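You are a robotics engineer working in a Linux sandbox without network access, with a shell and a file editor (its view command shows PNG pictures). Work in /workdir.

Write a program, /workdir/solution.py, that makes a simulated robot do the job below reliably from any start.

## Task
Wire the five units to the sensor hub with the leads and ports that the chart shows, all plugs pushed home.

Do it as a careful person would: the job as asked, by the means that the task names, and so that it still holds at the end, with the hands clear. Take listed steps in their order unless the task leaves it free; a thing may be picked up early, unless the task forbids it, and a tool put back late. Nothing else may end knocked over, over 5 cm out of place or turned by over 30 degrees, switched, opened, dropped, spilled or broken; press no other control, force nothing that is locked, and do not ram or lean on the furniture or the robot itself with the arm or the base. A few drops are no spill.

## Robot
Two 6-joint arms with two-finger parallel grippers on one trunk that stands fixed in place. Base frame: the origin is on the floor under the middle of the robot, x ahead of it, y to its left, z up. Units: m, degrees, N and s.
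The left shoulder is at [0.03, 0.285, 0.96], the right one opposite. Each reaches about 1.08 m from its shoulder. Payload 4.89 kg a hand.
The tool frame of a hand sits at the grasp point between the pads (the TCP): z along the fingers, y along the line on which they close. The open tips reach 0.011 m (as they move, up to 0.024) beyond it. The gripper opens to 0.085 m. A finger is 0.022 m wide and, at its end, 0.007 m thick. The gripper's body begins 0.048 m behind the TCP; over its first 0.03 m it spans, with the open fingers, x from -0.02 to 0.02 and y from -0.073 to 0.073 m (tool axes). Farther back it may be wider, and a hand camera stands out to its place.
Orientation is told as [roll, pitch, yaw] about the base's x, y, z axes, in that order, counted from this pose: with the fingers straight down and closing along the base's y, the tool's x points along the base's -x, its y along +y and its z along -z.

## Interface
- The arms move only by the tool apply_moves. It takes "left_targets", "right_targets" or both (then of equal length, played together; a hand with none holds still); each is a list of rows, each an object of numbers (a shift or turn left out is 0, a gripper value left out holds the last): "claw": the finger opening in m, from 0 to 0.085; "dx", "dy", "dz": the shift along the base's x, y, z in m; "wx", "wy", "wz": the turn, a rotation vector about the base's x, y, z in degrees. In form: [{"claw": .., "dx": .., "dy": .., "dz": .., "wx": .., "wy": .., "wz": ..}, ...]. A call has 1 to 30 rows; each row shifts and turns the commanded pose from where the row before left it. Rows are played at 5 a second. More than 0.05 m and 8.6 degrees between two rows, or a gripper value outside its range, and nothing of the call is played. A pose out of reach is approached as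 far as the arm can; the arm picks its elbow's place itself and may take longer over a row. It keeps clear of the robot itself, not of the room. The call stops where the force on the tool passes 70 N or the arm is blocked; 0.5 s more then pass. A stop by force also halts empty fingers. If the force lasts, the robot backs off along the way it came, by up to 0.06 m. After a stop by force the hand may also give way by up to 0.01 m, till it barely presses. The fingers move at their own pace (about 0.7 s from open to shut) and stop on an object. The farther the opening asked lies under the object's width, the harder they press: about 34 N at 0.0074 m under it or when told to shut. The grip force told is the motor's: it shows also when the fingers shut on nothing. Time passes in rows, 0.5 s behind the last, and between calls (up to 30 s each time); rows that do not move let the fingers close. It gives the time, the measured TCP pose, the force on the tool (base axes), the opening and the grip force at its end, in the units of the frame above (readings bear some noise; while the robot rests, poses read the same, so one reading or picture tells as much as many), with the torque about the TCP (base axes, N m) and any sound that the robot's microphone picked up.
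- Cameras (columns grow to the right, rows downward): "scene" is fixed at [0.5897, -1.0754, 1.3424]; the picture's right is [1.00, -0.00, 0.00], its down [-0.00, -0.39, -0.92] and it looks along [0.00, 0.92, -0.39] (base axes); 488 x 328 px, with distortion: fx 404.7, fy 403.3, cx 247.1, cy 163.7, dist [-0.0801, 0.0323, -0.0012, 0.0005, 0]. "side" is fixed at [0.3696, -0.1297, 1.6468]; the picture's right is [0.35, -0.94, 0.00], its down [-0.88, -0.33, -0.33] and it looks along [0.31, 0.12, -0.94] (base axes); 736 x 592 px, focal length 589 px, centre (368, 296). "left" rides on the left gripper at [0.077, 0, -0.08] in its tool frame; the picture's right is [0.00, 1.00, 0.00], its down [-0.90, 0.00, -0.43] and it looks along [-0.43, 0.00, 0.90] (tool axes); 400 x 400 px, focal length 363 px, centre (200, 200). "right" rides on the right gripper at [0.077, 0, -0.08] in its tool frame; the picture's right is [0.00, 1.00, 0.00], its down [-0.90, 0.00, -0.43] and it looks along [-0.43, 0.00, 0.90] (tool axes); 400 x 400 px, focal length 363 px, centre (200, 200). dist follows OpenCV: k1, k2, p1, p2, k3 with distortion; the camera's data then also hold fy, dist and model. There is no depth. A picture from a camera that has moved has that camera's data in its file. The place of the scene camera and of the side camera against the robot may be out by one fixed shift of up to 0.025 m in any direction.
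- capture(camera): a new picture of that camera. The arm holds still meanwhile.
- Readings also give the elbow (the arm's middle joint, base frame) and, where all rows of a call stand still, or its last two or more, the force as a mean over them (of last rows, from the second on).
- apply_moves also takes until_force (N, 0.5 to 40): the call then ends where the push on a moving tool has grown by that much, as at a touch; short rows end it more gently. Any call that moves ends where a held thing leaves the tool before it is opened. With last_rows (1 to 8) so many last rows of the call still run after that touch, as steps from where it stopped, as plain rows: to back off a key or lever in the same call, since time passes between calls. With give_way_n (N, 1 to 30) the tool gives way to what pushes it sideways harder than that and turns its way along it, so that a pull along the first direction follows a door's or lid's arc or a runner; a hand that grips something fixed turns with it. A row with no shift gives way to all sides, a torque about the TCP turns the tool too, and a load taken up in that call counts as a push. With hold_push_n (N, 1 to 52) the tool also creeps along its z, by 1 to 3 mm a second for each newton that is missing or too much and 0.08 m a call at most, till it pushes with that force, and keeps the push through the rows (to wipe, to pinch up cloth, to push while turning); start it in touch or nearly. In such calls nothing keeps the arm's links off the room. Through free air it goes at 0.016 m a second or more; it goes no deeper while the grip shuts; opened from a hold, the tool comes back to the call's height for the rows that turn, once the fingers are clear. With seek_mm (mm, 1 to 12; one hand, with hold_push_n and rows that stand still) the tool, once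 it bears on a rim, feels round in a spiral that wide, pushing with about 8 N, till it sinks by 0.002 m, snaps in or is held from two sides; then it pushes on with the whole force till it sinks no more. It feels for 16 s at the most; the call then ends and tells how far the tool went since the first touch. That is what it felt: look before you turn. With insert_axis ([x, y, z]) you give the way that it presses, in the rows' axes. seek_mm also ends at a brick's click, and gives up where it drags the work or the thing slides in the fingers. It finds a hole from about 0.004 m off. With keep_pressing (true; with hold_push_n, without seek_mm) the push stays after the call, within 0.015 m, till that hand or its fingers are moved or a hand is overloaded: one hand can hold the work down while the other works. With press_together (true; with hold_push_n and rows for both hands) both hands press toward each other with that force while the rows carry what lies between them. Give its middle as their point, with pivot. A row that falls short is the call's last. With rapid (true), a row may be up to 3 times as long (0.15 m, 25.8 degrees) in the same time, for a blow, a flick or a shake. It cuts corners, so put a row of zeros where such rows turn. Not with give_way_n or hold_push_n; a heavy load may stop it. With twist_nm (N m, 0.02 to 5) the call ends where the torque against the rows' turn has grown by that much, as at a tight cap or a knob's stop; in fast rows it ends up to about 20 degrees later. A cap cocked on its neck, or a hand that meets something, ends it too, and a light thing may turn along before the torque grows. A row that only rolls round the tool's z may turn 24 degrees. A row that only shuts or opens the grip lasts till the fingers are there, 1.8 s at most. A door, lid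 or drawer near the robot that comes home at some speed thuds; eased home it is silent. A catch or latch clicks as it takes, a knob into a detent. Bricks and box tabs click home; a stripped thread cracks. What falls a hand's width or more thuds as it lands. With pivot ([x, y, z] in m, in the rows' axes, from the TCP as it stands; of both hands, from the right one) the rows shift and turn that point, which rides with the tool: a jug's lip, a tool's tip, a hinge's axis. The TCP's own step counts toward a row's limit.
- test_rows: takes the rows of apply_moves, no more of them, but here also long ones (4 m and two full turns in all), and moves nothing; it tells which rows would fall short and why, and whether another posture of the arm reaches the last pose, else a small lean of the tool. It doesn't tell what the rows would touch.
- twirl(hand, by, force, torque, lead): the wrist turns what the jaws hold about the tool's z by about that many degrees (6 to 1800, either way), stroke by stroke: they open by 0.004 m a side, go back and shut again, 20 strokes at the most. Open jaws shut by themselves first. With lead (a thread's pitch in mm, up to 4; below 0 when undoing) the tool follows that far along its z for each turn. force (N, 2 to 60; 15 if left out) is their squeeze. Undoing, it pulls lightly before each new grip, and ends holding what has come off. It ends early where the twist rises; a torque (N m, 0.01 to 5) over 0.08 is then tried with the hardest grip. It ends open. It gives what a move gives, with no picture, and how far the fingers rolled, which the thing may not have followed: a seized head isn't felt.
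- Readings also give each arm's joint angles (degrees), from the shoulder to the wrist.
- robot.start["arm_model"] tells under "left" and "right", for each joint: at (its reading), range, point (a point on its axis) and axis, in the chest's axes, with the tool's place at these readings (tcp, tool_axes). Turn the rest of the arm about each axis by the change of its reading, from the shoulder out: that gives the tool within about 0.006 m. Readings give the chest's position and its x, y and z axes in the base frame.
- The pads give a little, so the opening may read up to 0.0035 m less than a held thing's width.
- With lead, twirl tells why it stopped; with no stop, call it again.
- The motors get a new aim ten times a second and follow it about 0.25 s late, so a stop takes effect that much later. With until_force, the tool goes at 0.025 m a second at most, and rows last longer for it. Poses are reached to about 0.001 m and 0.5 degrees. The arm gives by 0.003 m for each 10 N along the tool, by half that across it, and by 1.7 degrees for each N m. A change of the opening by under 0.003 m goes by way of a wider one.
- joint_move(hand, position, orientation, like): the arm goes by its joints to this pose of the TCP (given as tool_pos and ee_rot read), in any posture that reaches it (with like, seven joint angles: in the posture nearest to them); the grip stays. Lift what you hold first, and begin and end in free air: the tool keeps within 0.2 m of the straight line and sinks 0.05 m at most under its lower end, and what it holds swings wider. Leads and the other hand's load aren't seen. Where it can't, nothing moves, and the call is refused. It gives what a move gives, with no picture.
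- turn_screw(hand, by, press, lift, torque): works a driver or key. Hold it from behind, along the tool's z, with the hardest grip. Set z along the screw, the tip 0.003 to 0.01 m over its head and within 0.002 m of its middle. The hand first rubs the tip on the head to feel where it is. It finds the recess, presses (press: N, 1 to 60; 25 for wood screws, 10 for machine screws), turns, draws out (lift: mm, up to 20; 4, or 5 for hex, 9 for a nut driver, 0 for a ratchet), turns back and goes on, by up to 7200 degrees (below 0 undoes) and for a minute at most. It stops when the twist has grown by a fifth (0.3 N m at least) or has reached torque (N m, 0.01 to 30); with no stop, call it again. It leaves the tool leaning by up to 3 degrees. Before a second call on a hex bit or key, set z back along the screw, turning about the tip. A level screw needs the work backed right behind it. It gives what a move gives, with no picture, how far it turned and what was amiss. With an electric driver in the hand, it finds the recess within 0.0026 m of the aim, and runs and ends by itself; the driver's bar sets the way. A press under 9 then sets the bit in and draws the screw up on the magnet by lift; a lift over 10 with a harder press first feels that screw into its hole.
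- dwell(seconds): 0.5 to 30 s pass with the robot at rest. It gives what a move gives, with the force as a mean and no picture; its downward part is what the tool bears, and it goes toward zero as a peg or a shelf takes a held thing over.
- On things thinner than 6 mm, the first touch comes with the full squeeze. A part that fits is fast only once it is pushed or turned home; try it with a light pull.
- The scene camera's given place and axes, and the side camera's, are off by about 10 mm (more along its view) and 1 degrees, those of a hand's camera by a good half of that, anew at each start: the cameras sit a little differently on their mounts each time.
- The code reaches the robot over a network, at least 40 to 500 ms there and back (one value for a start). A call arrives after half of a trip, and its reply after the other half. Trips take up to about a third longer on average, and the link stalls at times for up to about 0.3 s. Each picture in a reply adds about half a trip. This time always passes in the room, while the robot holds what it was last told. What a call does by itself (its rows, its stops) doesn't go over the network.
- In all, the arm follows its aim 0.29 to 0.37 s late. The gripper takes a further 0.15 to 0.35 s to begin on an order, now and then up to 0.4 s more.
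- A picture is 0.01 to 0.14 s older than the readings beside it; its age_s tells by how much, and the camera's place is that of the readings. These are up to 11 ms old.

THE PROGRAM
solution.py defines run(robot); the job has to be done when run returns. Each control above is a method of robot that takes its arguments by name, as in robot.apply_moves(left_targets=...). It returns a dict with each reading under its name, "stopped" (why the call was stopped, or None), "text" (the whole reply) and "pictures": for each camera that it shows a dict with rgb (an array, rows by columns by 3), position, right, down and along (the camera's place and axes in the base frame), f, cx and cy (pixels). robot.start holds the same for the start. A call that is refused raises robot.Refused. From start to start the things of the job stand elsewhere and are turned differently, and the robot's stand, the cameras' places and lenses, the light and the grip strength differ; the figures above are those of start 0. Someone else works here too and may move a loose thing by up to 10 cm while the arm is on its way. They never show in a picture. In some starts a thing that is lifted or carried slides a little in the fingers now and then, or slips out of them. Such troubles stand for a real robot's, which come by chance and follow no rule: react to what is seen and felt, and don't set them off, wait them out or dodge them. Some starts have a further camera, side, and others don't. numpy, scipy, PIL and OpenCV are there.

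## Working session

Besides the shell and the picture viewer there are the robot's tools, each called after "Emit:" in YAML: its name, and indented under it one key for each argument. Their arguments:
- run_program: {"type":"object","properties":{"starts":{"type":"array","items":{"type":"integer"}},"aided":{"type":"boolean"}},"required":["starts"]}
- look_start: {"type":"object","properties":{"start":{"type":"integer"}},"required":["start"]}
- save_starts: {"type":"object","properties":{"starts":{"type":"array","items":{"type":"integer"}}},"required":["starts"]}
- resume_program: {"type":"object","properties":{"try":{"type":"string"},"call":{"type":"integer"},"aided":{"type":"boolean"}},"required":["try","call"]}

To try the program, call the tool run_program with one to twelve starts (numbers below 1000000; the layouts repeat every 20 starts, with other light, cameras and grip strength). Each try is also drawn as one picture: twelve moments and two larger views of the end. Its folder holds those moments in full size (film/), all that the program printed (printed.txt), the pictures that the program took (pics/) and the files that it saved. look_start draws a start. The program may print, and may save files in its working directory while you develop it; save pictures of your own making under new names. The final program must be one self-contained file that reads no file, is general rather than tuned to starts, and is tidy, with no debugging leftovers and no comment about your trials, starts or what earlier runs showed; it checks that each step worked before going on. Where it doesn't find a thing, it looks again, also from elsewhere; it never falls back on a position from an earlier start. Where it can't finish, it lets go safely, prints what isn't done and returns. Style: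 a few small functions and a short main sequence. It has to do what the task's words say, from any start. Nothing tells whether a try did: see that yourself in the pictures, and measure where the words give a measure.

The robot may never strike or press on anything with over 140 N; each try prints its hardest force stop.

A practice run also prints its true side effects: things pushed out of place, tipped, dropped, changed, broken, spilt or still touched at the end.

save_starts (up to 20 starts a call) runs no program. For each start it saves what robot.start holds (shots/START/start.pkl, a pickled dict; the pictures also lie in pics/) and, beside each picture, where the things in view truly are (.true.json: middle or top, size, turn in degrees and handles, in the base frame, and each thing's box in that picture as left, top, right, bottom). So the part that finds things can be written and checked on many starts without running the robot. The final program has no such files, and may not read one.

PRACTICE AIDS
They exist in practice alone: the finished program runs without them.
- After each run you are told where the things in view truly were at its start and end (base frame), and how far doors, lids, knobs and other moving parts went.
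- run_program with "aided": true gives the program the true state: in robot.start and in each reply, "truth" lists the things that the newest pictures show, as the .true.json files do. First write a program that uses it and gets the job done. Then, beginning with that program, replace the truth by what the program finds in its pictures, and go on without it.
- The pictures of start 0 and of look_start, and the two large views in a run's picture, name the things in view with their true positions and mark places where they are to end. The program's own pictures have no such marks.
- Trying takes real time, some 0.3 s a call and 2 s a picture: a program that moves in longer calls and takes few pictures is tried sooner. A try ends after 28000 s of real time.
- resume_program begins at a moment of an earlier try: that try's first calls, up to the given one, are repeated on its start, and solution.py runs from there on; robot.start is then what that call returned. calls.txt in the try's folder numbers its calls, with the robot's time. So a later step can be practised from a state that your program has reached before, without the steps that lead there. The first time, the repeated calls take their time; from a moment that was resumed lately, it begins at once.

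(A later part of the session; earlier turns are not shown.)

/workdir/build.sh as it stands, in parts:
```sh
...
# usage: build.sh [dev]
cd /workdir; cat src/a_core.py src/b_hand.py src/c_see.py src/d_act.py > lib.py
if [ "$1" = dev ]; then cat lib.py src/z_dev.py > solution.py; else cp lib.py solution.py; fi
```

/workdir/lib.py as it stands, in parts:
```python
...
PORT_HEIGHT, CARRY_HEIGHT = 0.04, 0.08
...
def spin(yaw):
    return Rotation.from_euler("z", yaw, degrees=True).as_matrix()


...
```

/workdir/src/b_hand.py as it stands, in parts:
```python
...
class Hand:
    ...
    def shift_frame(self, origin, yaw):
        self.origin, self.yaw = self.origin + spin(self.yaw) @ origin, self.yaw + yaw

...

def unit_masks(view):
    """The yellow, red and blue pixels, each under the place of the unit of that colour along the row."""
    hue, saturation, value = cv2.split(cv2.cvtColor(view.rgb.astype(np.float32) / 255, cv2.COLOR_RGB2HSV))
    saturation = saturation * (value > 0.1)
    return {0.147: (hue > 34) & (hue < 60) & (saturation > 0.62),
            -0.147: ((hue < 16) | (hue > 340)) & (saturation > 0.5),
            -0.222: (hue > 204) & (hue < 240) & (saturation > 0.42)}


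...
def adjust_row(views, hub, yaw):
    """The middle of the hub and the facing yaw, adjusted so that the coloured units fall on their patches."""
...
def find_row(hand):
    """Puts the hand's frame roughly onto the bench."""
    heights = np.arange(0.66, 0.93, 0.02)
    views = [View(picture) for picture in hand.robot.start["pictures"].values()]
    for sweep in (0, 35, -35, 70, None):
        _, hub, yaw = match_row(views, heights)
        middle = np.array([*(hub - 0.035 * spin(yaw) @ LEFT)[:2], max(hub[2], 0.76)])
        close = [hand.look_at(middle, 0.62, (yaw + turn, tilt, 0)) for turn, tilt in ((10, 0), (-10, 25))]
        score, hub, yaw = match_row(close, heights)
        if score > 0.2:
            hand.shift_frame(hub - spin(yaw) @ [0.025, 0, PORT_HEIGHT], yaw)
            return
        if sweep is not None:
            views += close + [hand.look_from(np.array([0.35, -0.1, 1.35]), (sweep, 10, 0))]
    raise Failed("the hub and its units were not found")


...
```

```bash
cd /workdir && python3 show.py 007_32:199,213,229,245,261,321,337 007_38:41,55,67,227,243,269 2>&1 | tail -1; grep -n -A3 -E 'c(231|247|323)\] pull_out' runs/007_start32/log.txt | cut -c1-200; grep -E 'search B green' runs/007_start38/log.txt | cut -c1-150
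```

```text
315:  [470s c231] pull_out B V231 white ([-0.1686, -0.234, 0.007, 127.0, 0.0])
316-    open_place B V231 white [[-0.1686, -0.234, 0.007, 127.0, 0.0]] = ([-0.2, -0.274, 0.007] -37)
317-    [474s c233] take_cable B white [-0.143, -0.2654, 0.003, 130.6242] -49.38
318-      mv c234 to [-0.143, -0.2654, 0.0735] err [-0.6 -0.4 -0.5] att [-49.1  -0.   -0.1] F [0.1 0.  0.1] op 0.0162  
--
337:  [502s c247] pull_out B V247 white ([-0.22, -0.286, 0.007, 147.6667, 0.0])
338-    open_place B V247 white [[-0.22, -0.286, 0.007, 147.6667, 0.0]] = ([-0.2, -0.286, 0.007] -57.67)
339-    [506s c249] take_cable B white [-0.1871, -0.3084, 0.003, 142.2247] -37.78
340-      mv c250 to [-0.1871, -0.3084, 0.0735] err [-0.4 -0.5 -0.1] att [-37.9  -0.1  -0.3] F [ 1.2 -0.2  0. ] op 0.0156  
--
450:  [649s c323] pull_out B V323 white ([-0.224, -0.2974, 0.007, 152.3333, 0.0])
451-    open_place B V323 white [[-0.224, -0.2974, 0.007, 152.3333, 0.0]] = ([-0.2, -0.2974, 0.007] -62.33)
452-    [652s c325] take_cable B white [-0.1891, -0.3171, 0.003, 145.6087] -34.39
453-      mv c326 to [-0.1891, -0.3171, 0.0735] err [ 0.1 -0.8 -0.2] att [-34.5  -0.1  -0.1] F [ 0.3  0.6 -0.1] op 0.0156  
  search B green = (V41 ([-0.161, 0.0515, 0.007, -7.0, 0.0] [-0.1745, 0.1295, 0.007, 7.0, 0.0]))
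  search B green = (V55 ([-0.2282, 0.1164, 0.007, 307.0, 0.0] [-0.18, 0.15, 0.007, 314.0, 0.0]))
  search B green = (V61 ([-0.2283, 0.1161, 0.007, 307.0, 0.0] [-0.1797, 0.1496, 0.007, 314.0, 0.0]))
  search B green = (V263 ([-0.1627, 0.1628, 0.007, 41.6667, 0.0]))
  search B green = (V285 ([-0.199, 0.2083, 0.007, 316.3333, 0.0]))
  search B green = (V293 ([-0.2001, 0.2093, 0.007, 316.3333, 0.0]))
  search B green = (V315 ([-0.2344, 0.2403, 0.007, 323.0, 0.0]))
  search B green = (V335 ())
  search B green = (V361 ())
  search B green = (V395 ())
  search B green = (V415 ())
  search B green = (V435 ())
  search B green = (V455 ())
  search B green = (V473 ())
  search B green = (V493 ())
  search B green = (V519 ([-0.0349, 0.2059, 0.007, 330.0, 0.0]))
  search B green = (V539 ([-0.2235, 0.2145, 0.007, -9.3333, 0.0]))
  search B green = (V565 ())
  search B green = (V579 ([-0.2617, 0.243, 0.007, 217.0, 0.0]))
```

```bash
cd /workdir && python3 - <<'E'
p='src/b_hand.py'; s=open(p).read()
s=s.replace('''            hand.shift_frame(hub - spin(yaw) @ [0.025, 0, PORT_HEIGHT], yaw)
''','''            hub, yaw = adjust_row(close, hub, yaw)
            hand.shift_frame(hub - spin(yaw) @ UNIT_PATCH, yaw)
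''')
s=s.replace('''def unit_masks(view):''','''UNIT_PATCH = np.array([0.038, 0, 0.025])        # the middle of what is seen of a unit, from the foot of its front


def unit_masks(view):''')
open(p,'w').write(s)
E
python3 show.py 007_32:199,213,229,245,261,321 007_38:41,55,67,227,243,263,285,315,335,361,395,493,519,579
```

```text
(no output)
```

View /workdir/v/a.png

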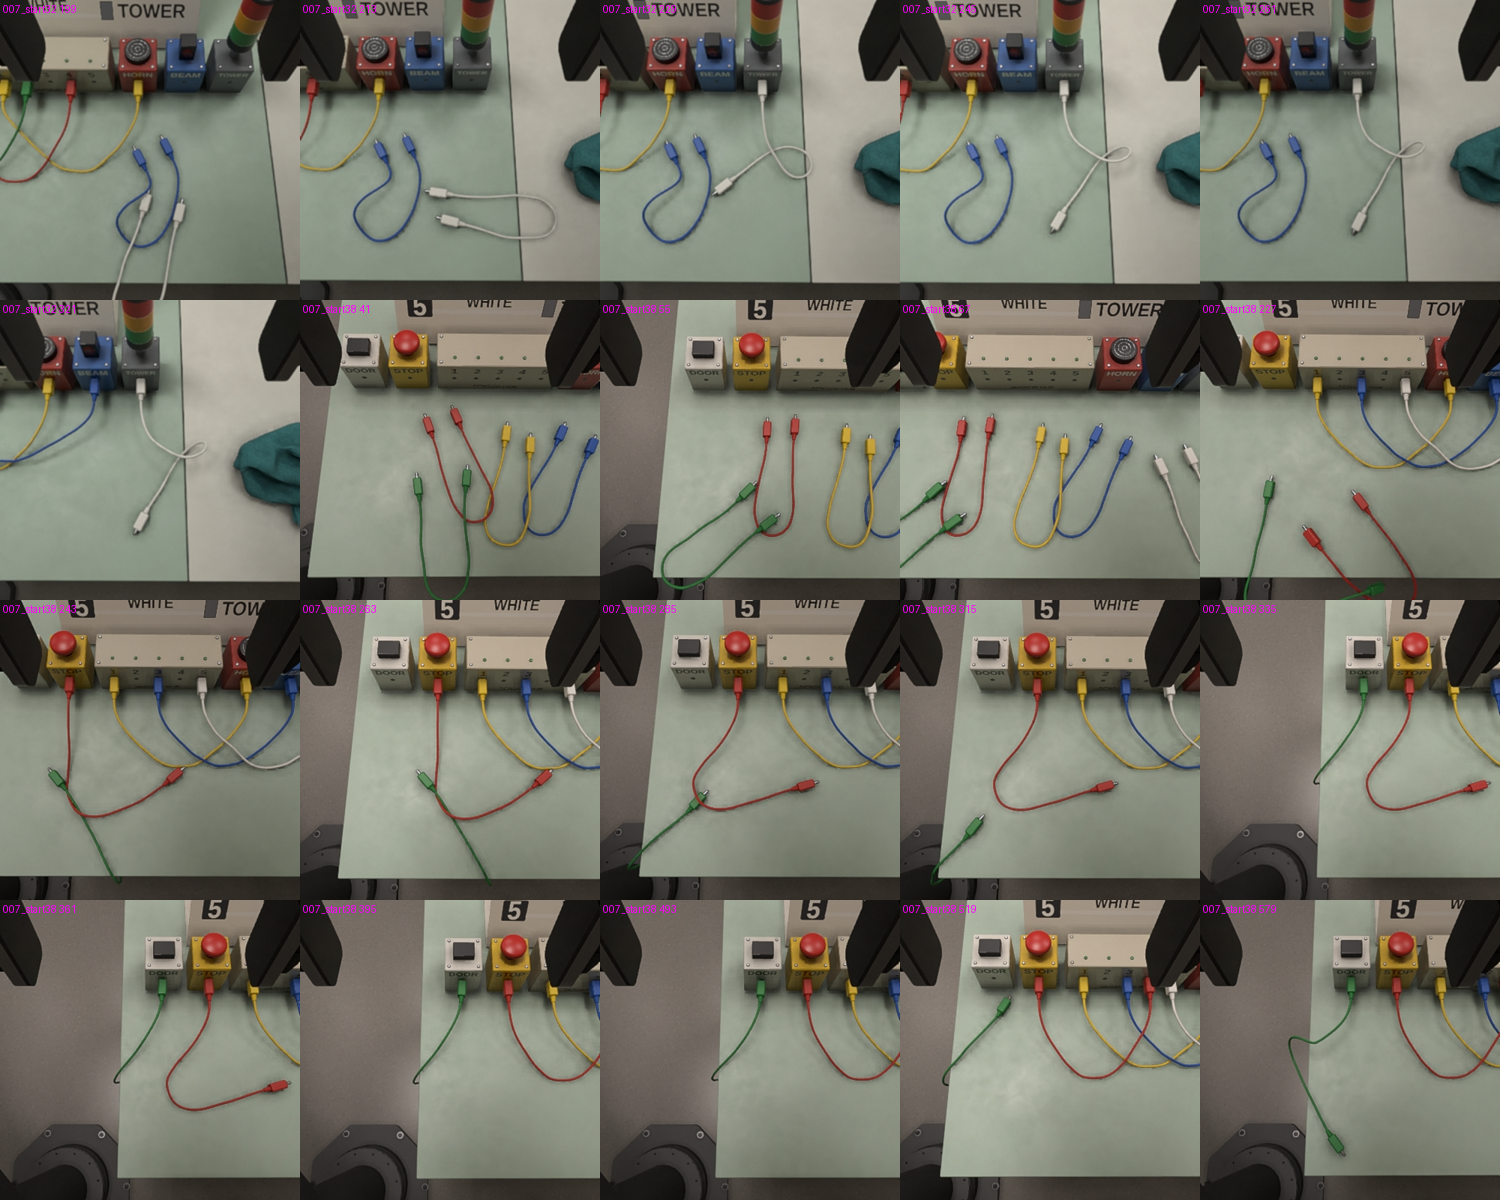

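```bash
cd /workdir && grep -A16 -E 'c(341|493)\] pull_out' runs/007_start38/log.txt | cut -c1-190; grep -h -E 'mv .*op 0.00[2-6].*stopped' runs/007_*/log.txt | cut -c1-170; grep -B8 -A8 '^ *seek' runs/007_start32/log.txt | cut -c1-330; python3 show.py 007_38:583,585,587,593,595,597,599,601
```

```text
  [744s c341] pull_out B V335 green ([-0.1374, 0.2817, 0.003, 143.1062, 0.0])
    open_place B V335 green [[-0.1374, 0.2817, 0.003, 143.1062, 0.0]] = ([-0.22, 0.2417, 0.003] 126.9)
    [747s c343] take_cable B green [-0.1075, 0.2546, 0.003, 141.1602] -38.84
      mv c344 to [-0.1075, 0.2546, 0.0735] err [ 0.8 -0.4 -0.8] att [-38.9   0.1  -0.1] F [ 0.6  0.2 -0.1] op 0.0162  
      still_there V345 green [-0.1075, 0.2546, 0.003, 141.1602] -38.84 = True
      mv c346 to [-0.1075, 0.2546, 0.0295] err [-0.2 -1.3 -0.3] att [-38.9   0.1  -0.1] F [ 0.1  0.6 -0.7] op 0.0162  
      mv c347 to [-0.1075, 0.2546, 0.0215] err [ 0.2 -0.2  2.4] att [-38.9   0.1  -0.1] F [-0.8 -0.6  0.7] op 0.0162  stopped in row 6 (right hand): the force on the tool changed by as much 
      mv c348 to [-0.1073, 0.2544, 0.0244] err [ 0.   0.  -0.4] att [-38.9   0.1  -0.1] F [ 0.1 -0.8  0.8] op 0.0162  
      grip c349 0.0 -> 0.0025 42.6 F [-0.6 -0.3  0.5]  
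    = True
    mv c350 to [-0.1074, 0.2544, 0.037] err [-0.8  0.8 -0.5] att [-38.9   0.1  -0.1] F [-0.2 -0.2 -0.2] op 0.0025  
    mv c351 to [-0.2115, 0.2812, 0.037] err [ 97.3 -25.5  -0.4] att [-29.8   0.3  -0.1] F [ 3.4 -1.4 -0.5] op 0.0025  stopped in row 3 (right hand): the force on the tool changed by as much 
    grip c352 0.023 -> 0.0232 0.0 F [ 0.8 -0.6 -1. ]  
    mv c353 to [-0.114, 0.2558, 0.1065] err [-0.1  0.6 -0.1] att [-29.9   0.3  -0.1] F [-0.1 -0.4 -0.6] op 0.0232  
  = None
  search B green = (V361 ())
  far_end B V361 green = ([-0.1362, 0.2817, 0.003, 145.2667, 0.0])
--
  [1034s c493] pull_out B V493 green ([-0.134, 0.2815, 0.003, 141.202, 0.0])
    open_place B V493 green [[-0.134, 0.2815, 0.003, 141.202, 0.0]] = ([-0.19, 0.2315, 0.003] 128.8)
    [1037s c495] take_cable B green [-0.1058, 0.2527, 0.003, 140.212] -39.79
      mv c496 to [-0.1058, 0.2527, 0.0735] err [-0.8  0.6  0.8] att [-39.7   0.1   0. ] F [-1.1  0.1  0.5] op 0.0165  
      still_there V497 green [-0.1058, 0.2527, 0.003, 140.212] -39.79 = True
      mv c498 to [-0.1058, 0.2527, 0.0295] err [ 0.2 -0.7 -0. ] att [-39.7   0.1   0. ] F [ 0.   0.  -0.3] op 0.0165  
      mv c499 to [-0.1058, 0.2527, 0.0215] err [-0.6 -0.3  2.4] att [-39.7  -0.    0. ] F [-0.1 -0.5 -0.1] op 0.0165  stopped in row 6 (right hand): the force on the tool changed by as much 
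      mv c500 to [-0.1064, 0.2524, 0.0244] err [ 0.   0.  -0.5] att [-39.7   0.1   0. ] F [-0.4  0.1  0.1] op 0.0165  
      grip c501 0.0 -> 0.0016 42.9 F [ 1.2 -1.1 -0.5]  
    = True
    mv c502 to [-0.1063, 0.2523, 0.0359] err [1.3 0.3 0.3] att [-39.7   0.1   0. ] F [ 0.4 -0.7 -0.2] op 0.0016  
    HEARD pop c503
    mv c503 to [-0.1791, 0.2704, 0.0359] err [ 68.8 -16.3   1.1] att [-29.1   0.2   0.1] F [ 0.2  0.4 -1.5] op 0.0016 pop stopped in row 4 (right hand): the force on the tool changed by as m
    grip c504 0.023 -> 0.0235 0.1 F [-0.4 -1.1  0.2]  
    mv c505 to [-0.1103, 0.2539, 0.107] err [-0.4  0.   0.2] att [-29.1   0.2   0.1] F [0.8 0.6 1.1] op 0.0235  
  = None
= None
    mv c351 to [-0.2115, 0.2812, 0.037] err [ 97.3 -25.5  -0.4] att [-29.8   0.3  -0.1] F [ 3.4 -1.4 -0.5] op 0.0025  stopped in row 3 (right hand): the force on the tool
    mv c405 to [-0.1821, 0.2721, 0.037] err [ 73.2 -17.    0.5] att [-26.4  -0.    0.4] F [ 2.  -0.8 -0.7] op 0.002  stopped in row 4 (right hand): the force on the tool 
    mv c425 to [-0.1803, 0.2704, 0.0363] err [ 71.6 -15.8   1.1] att [-28.5   0.3   0. ] F [ 2.6 -1.2 -0.2] op 0.0021  stopped in row 4 (right hand): the force on the too
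    [198s c98] insert B H 2
      mv c99 to [-0.0663, 0.072, 0.0992] err [-0.1 -0.6 -0.1] att [-0.1 15.5  0.2] F [ 0.3  1.  -0.6] op 0.0139  
      mv c100 to [-0.0482, 0.072, 0.0592] err [-0.1  0.7 -0.3] att [-0.1 15.4 -0.3] F [-0.1 -0.1  0.1] op 0.0139  
      gripped_plug V101 [-0.037, 0.0725, 0.0397, -0.1406, 0.0001] = ([-0.03, 0.0728, 0.0388, -0.1406, -7.9999] 0.8584)
      recheck H = True
      mv c102 to [-0.0497, 0.0716, 0.0573] err [-0.5  0.5  0.2] att [ 0.3 23.2 -0.1] F [ 0.7  0.  -0.3] op 0.0139  
      [206s c102] push_home H [-0.0129, 0.072, 0.04, 0.0, 0.0]
        mv c103 to [-0.0257, 0.0722, 0.0576] err [-2.2 -0.8 -1. ] att [ 0.2 22.6 -0.1] F [-9.5 -0.2 -1.1] op 0.0139  
        seek snap stopped in row 5 (right hand): it sank and bears again, or is held from two sides; the commanded pose is now the measured one 001, 0.0001], [-0.0001, 1.0, 0.0001], [-0.0001, -0.0001, 1.0]] heard: snap stopped in row 5 (right hand): it sank and bears again, or is held from two sides; the commanded pose is now th
        mv c105 to [-0.0271, 0.0713, 0.057] err [0.2 0.  0. ] att [ 0.1 22.5  0. ] F [-0.6  0.1  0. ] op 0.0139  
      = True
    = True
    grip c106 0.023 -> 0.0228 0.0 F [ 0.3 -0.3 -0.7]  
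    mv c107 to [-0.0268, 0.0713, 0.127] err [-0.1 -0.9 -0.2] att [ 0.1 22.5  0. ] F [-0.5 -1.1  0.7] op 0.0228  
  = True
= None
lies_under B V109 green = TrueTraceback (most recent call last):
  File "/workdir/show.py", line 35, in <module>
    sheet([np.array(Image.open(index(d)[0][n][1]).convert('RGB')) for d,n in items],[f'{d} {n}' for d,n in items],cols=4 if len(items)<=12 else 5,size=360 if len(items)<=12 else 300)
                               ~~~~~~~~~~~^^^
KeyError: 585
```

```bash
cd /workdir && grep -A11 'c135\] connect' runs/007_start25/log.txt | cut -c1-200; grep -A11 'c271\] connect' runs/007_start28/log.txt | cut -c1-200;  grep -A10 'c269\] connect' runs/007_start26/log.txt | cut -c1-200; grep -A10 'c227\] pull_out' runs/007_start20/log.txt | cut -c1-200;  grep -A10 'c213\] pull_out' runs/007_start24/log.txt | cut -c1-200; python3 show.py 007_25:137-141 007_28:273-277 007_26:271-274 007_20:229-231 007_24:215-217 007_38:594-598
```

```text
  [258s c135] connect B green [-0.1897, 0.1116, 0.007, 286.0, 0.0] 3
    lying V137 ([-0.1902, 0.1114, 0.007, -74.0, 0.0] 0.9068)
    clutter (V137 green [-0.1902, 0.1114, 0.007, -74.0, 0.0] -74) 0
    [262s c137] take_plug B green [-0.1902, 0.1114, 0.007, -74.0, 0.0]
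      mv c138 to [-0.193, 0.1211, 0.077] err [ 1.7  0.4 -1.7] att [-74.2  15.1   0.1] F [-0.1  0.3  0.2] op 0.0229  
      still_there V139 green [-0.1902, 0.1114, 0.007, -74.0, 0.0] -74 = True
      mv c140 to [-0.193, 0.1211, 0.027] err [-1.9 -0.6  2.2] att [-73.7  15.1   0.1] F [0.1 0.8 0.1] op 0.0229  
      grip c141 0.023 -> 0.0229 0.0 F [-0.1 -0.6  0.2]  
      mv c142 to [-0.1949, 0.1205, 0.0992] err [ 0.3  1.8 -0.2] att [-73.7  15.1   0.1] F [-0.8  0.1  0.5] op 0.0229  
    = None
  = False
  lying V144 ([-0.1897, 0.1116, 0.007, 286.0, 0.0] 0.9112)
  [544s c271] connect B blue [-0.1865, -0.1065, 0.007, 80.6667, 0.0] 4
    lying V273 ([-0.1865, -0.1065, 0.007, 80.6667, 0.0] 0.8782)
    clutter (V273 blue [-0.1865, -0.1065, 0.007, 80.6667, 0.0] 80.67) 0
    [549s c273] take_plug B blue [-0.1865, -0.1065, 0.007, 80.6667, 0.0]
      mv c274 to [-0.1881, -0.1164, 0.077] err [-0.7  0.3 -1.6] att [80.5 14.8  0.2] F [-0.4 -0.5  0.5] op 0.0228  
      still_there V275 blue [-0.1865, -0.1065, 0.007, 80.6667, 0.0] 80.67 = True
      mv c276 to [-0.1881, -0.1164, 0.027] err [ 0.4 -0.5  2. ] att [80.6 15.6  0. ] F [-0.6 -0.1 -0.3] op 0.0228  
      grip c277 0.023 -> 0.0228 0.2 F [-0.8 -0.6  0. ]  
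      mv c278 to [-0.1878, -0.1169, 0.0991] err [-0.4  0.8 -1.2] att [80.6 15.6  0. ] F [-0.4 -0.6  0.2] op 0.0228  
    = None
  = False
  lying V280 ([-0.1865, -0.1065, 0.007, 80.6667, 0.0] 0.9106)
  [567s c269] connect B white [-0.2022, -0.2867, 0.007, 20.6667, 0.0] 9
    lying V271 ([-0.2033, -0.2866, 0.007, 20.6667, 0.0] 0.8282)
    clutter (V271 white [-0.2033, -0.2866, 0.007, 20.6667, 0.0] 20.67) 0
    [570s c271] take_plug B white [-0.2033, -0.2866, 0.007, 20.6667, 0.0]
      mv c272 to [-0.2127, -0.2901, 0.077] err [-0.9  0.6 -1.2] att [21.  15.2 -0.1] F [-0.4 -0.5  0. ] op 0.0229  
      still_there V273 white [-0.2033, -0.2866, 0.007, 20.6667, 0.0] 20.67 = True
      mv c274 to [-0.2127, -0.2901, 0.027] err [ 0.  -1.2  2.4] att [20.5 15.2 -0.1] F [-0.6  0.3  0.7] op 0.0229  
      grip c275 0.023 -> 0.0229 0.0 F [-0.6 -0.4  0.7]  
      mv c276 to [-0.2127, -0.2913, 0.0994] err [ 0.6  0.8 -0.6] att [20.5 15.2 -0.1] F [0.1 0.4 0.3] op 0.0229  
    = None
  = False
  [433s c227] pull_out B V227 yellow ([-0.1563, 0.001, 0.007, 337.0, 0.0] [-0.1752, -0.0202, 0.007, 327.6667, 0.0])
    open_place B V227 yellow [[-0.1563, 0.001, 0.007, 337.0, 0.0], [-0.1752, -0.0202, 0.007, 327.6667, 0.0]] = ([-0.2, -0.0296, 0.007] 47.67)
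    [437s c229] take_cable B yellow [-0.2908, 0.1022, 0.003, 47.3245] 47.32
      mv c230 to [-0.2908, 0.1022, 0.0735] err [1.1 0.  0.2] att [47.4 -0.3  0.2] F [0.4 0.4 0. ] op 0.0165  
      still_there V231 yellow [-0.2908, 0.1022, 0.003, 47.3245] 47.32 = True
      mv c232 to [-0.2908, 0.1022, 0.0295] err [-1.5 -0.2  0.4] att [47.4 -0.3  0.2] F [ 0.6  0.  -0.1] op 0.0165  
      mv c233 to [-0.2908, 0.1022, 0.0215] err [0.  0.1 6. ] att [47.4 -0.3  0.2] F [-0.9  0.2  0.8] op 0.0165  stopped in row 5 (right hand): the force on the tool changed by as much as was asked; th
    = False
    grip c234 0.023 -> 0.0232 0.0 F [ 0.  -0.1 -0.3]  
    mv c235 to [-0.2909, 0.1023, 0.0975] err [-1.1 -0.7 -0.7] att [47.4  0.2  0.2] F [-0.5  0.4  0. ] op 0.0232  
  = None
  [419s c213] pull_out B V213 yellow ([-0.179, -0.0212, 0.007, 327.6667, 0.0] [-0.161, 0.0008, 0.007, 334.6667, 0.0])
    open_place B V213 yellow [[-0.179, -0.0212, 0.007, 327.6667, 0.0], [-0.161, 0.0008, 0.007, 334.6667, 0.0]] = ([-0.21, -0.0202, 0.007] 28.83)
    [423s c215] take_cable B yellow [-0.2915, 0.105, 0.003, -142.5876] 37.41
      mv c216 to [-0.2915, 0.105, 0.0735] err [ 0.9 -0.4 -0.1] att [37.4 -0.2  0.2] F [ 0.1  0.2 -0.4] op 0.0166  
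      still_there V217 yellow [-0.2915, 0.105, 0.003, -142.5876] 37.41 = True
      mv c218 to [-0.2915, 0.105, 0.0295] err [-0.5  0.1  0.9] att [37.4 -0.2  0.2] F [0.1 0.1 0.3] op 0.0166  
      mv c219 to [-0.2915, 0.105, 0.0215] err [-1.  -0.7  4.1] att [37.4 -0.2  0.2] F [ 0.1 -0.8  0.6] op 0.0166  stopped in row 5 (right hand): the force on the tool changed by as much as was asked; 
    = False
    grip c220 0.023 -> 0.0232 0.0 F [ 0.1 -0.4 -0.8]  
    mv c221 to [-0.2925, 0.1043, 0.0957] err [0.1 0.5 1.2] att [37.4 -0.   0. ] F [-0.1 -0.7  1.6] op 0.0232  
  = None
```

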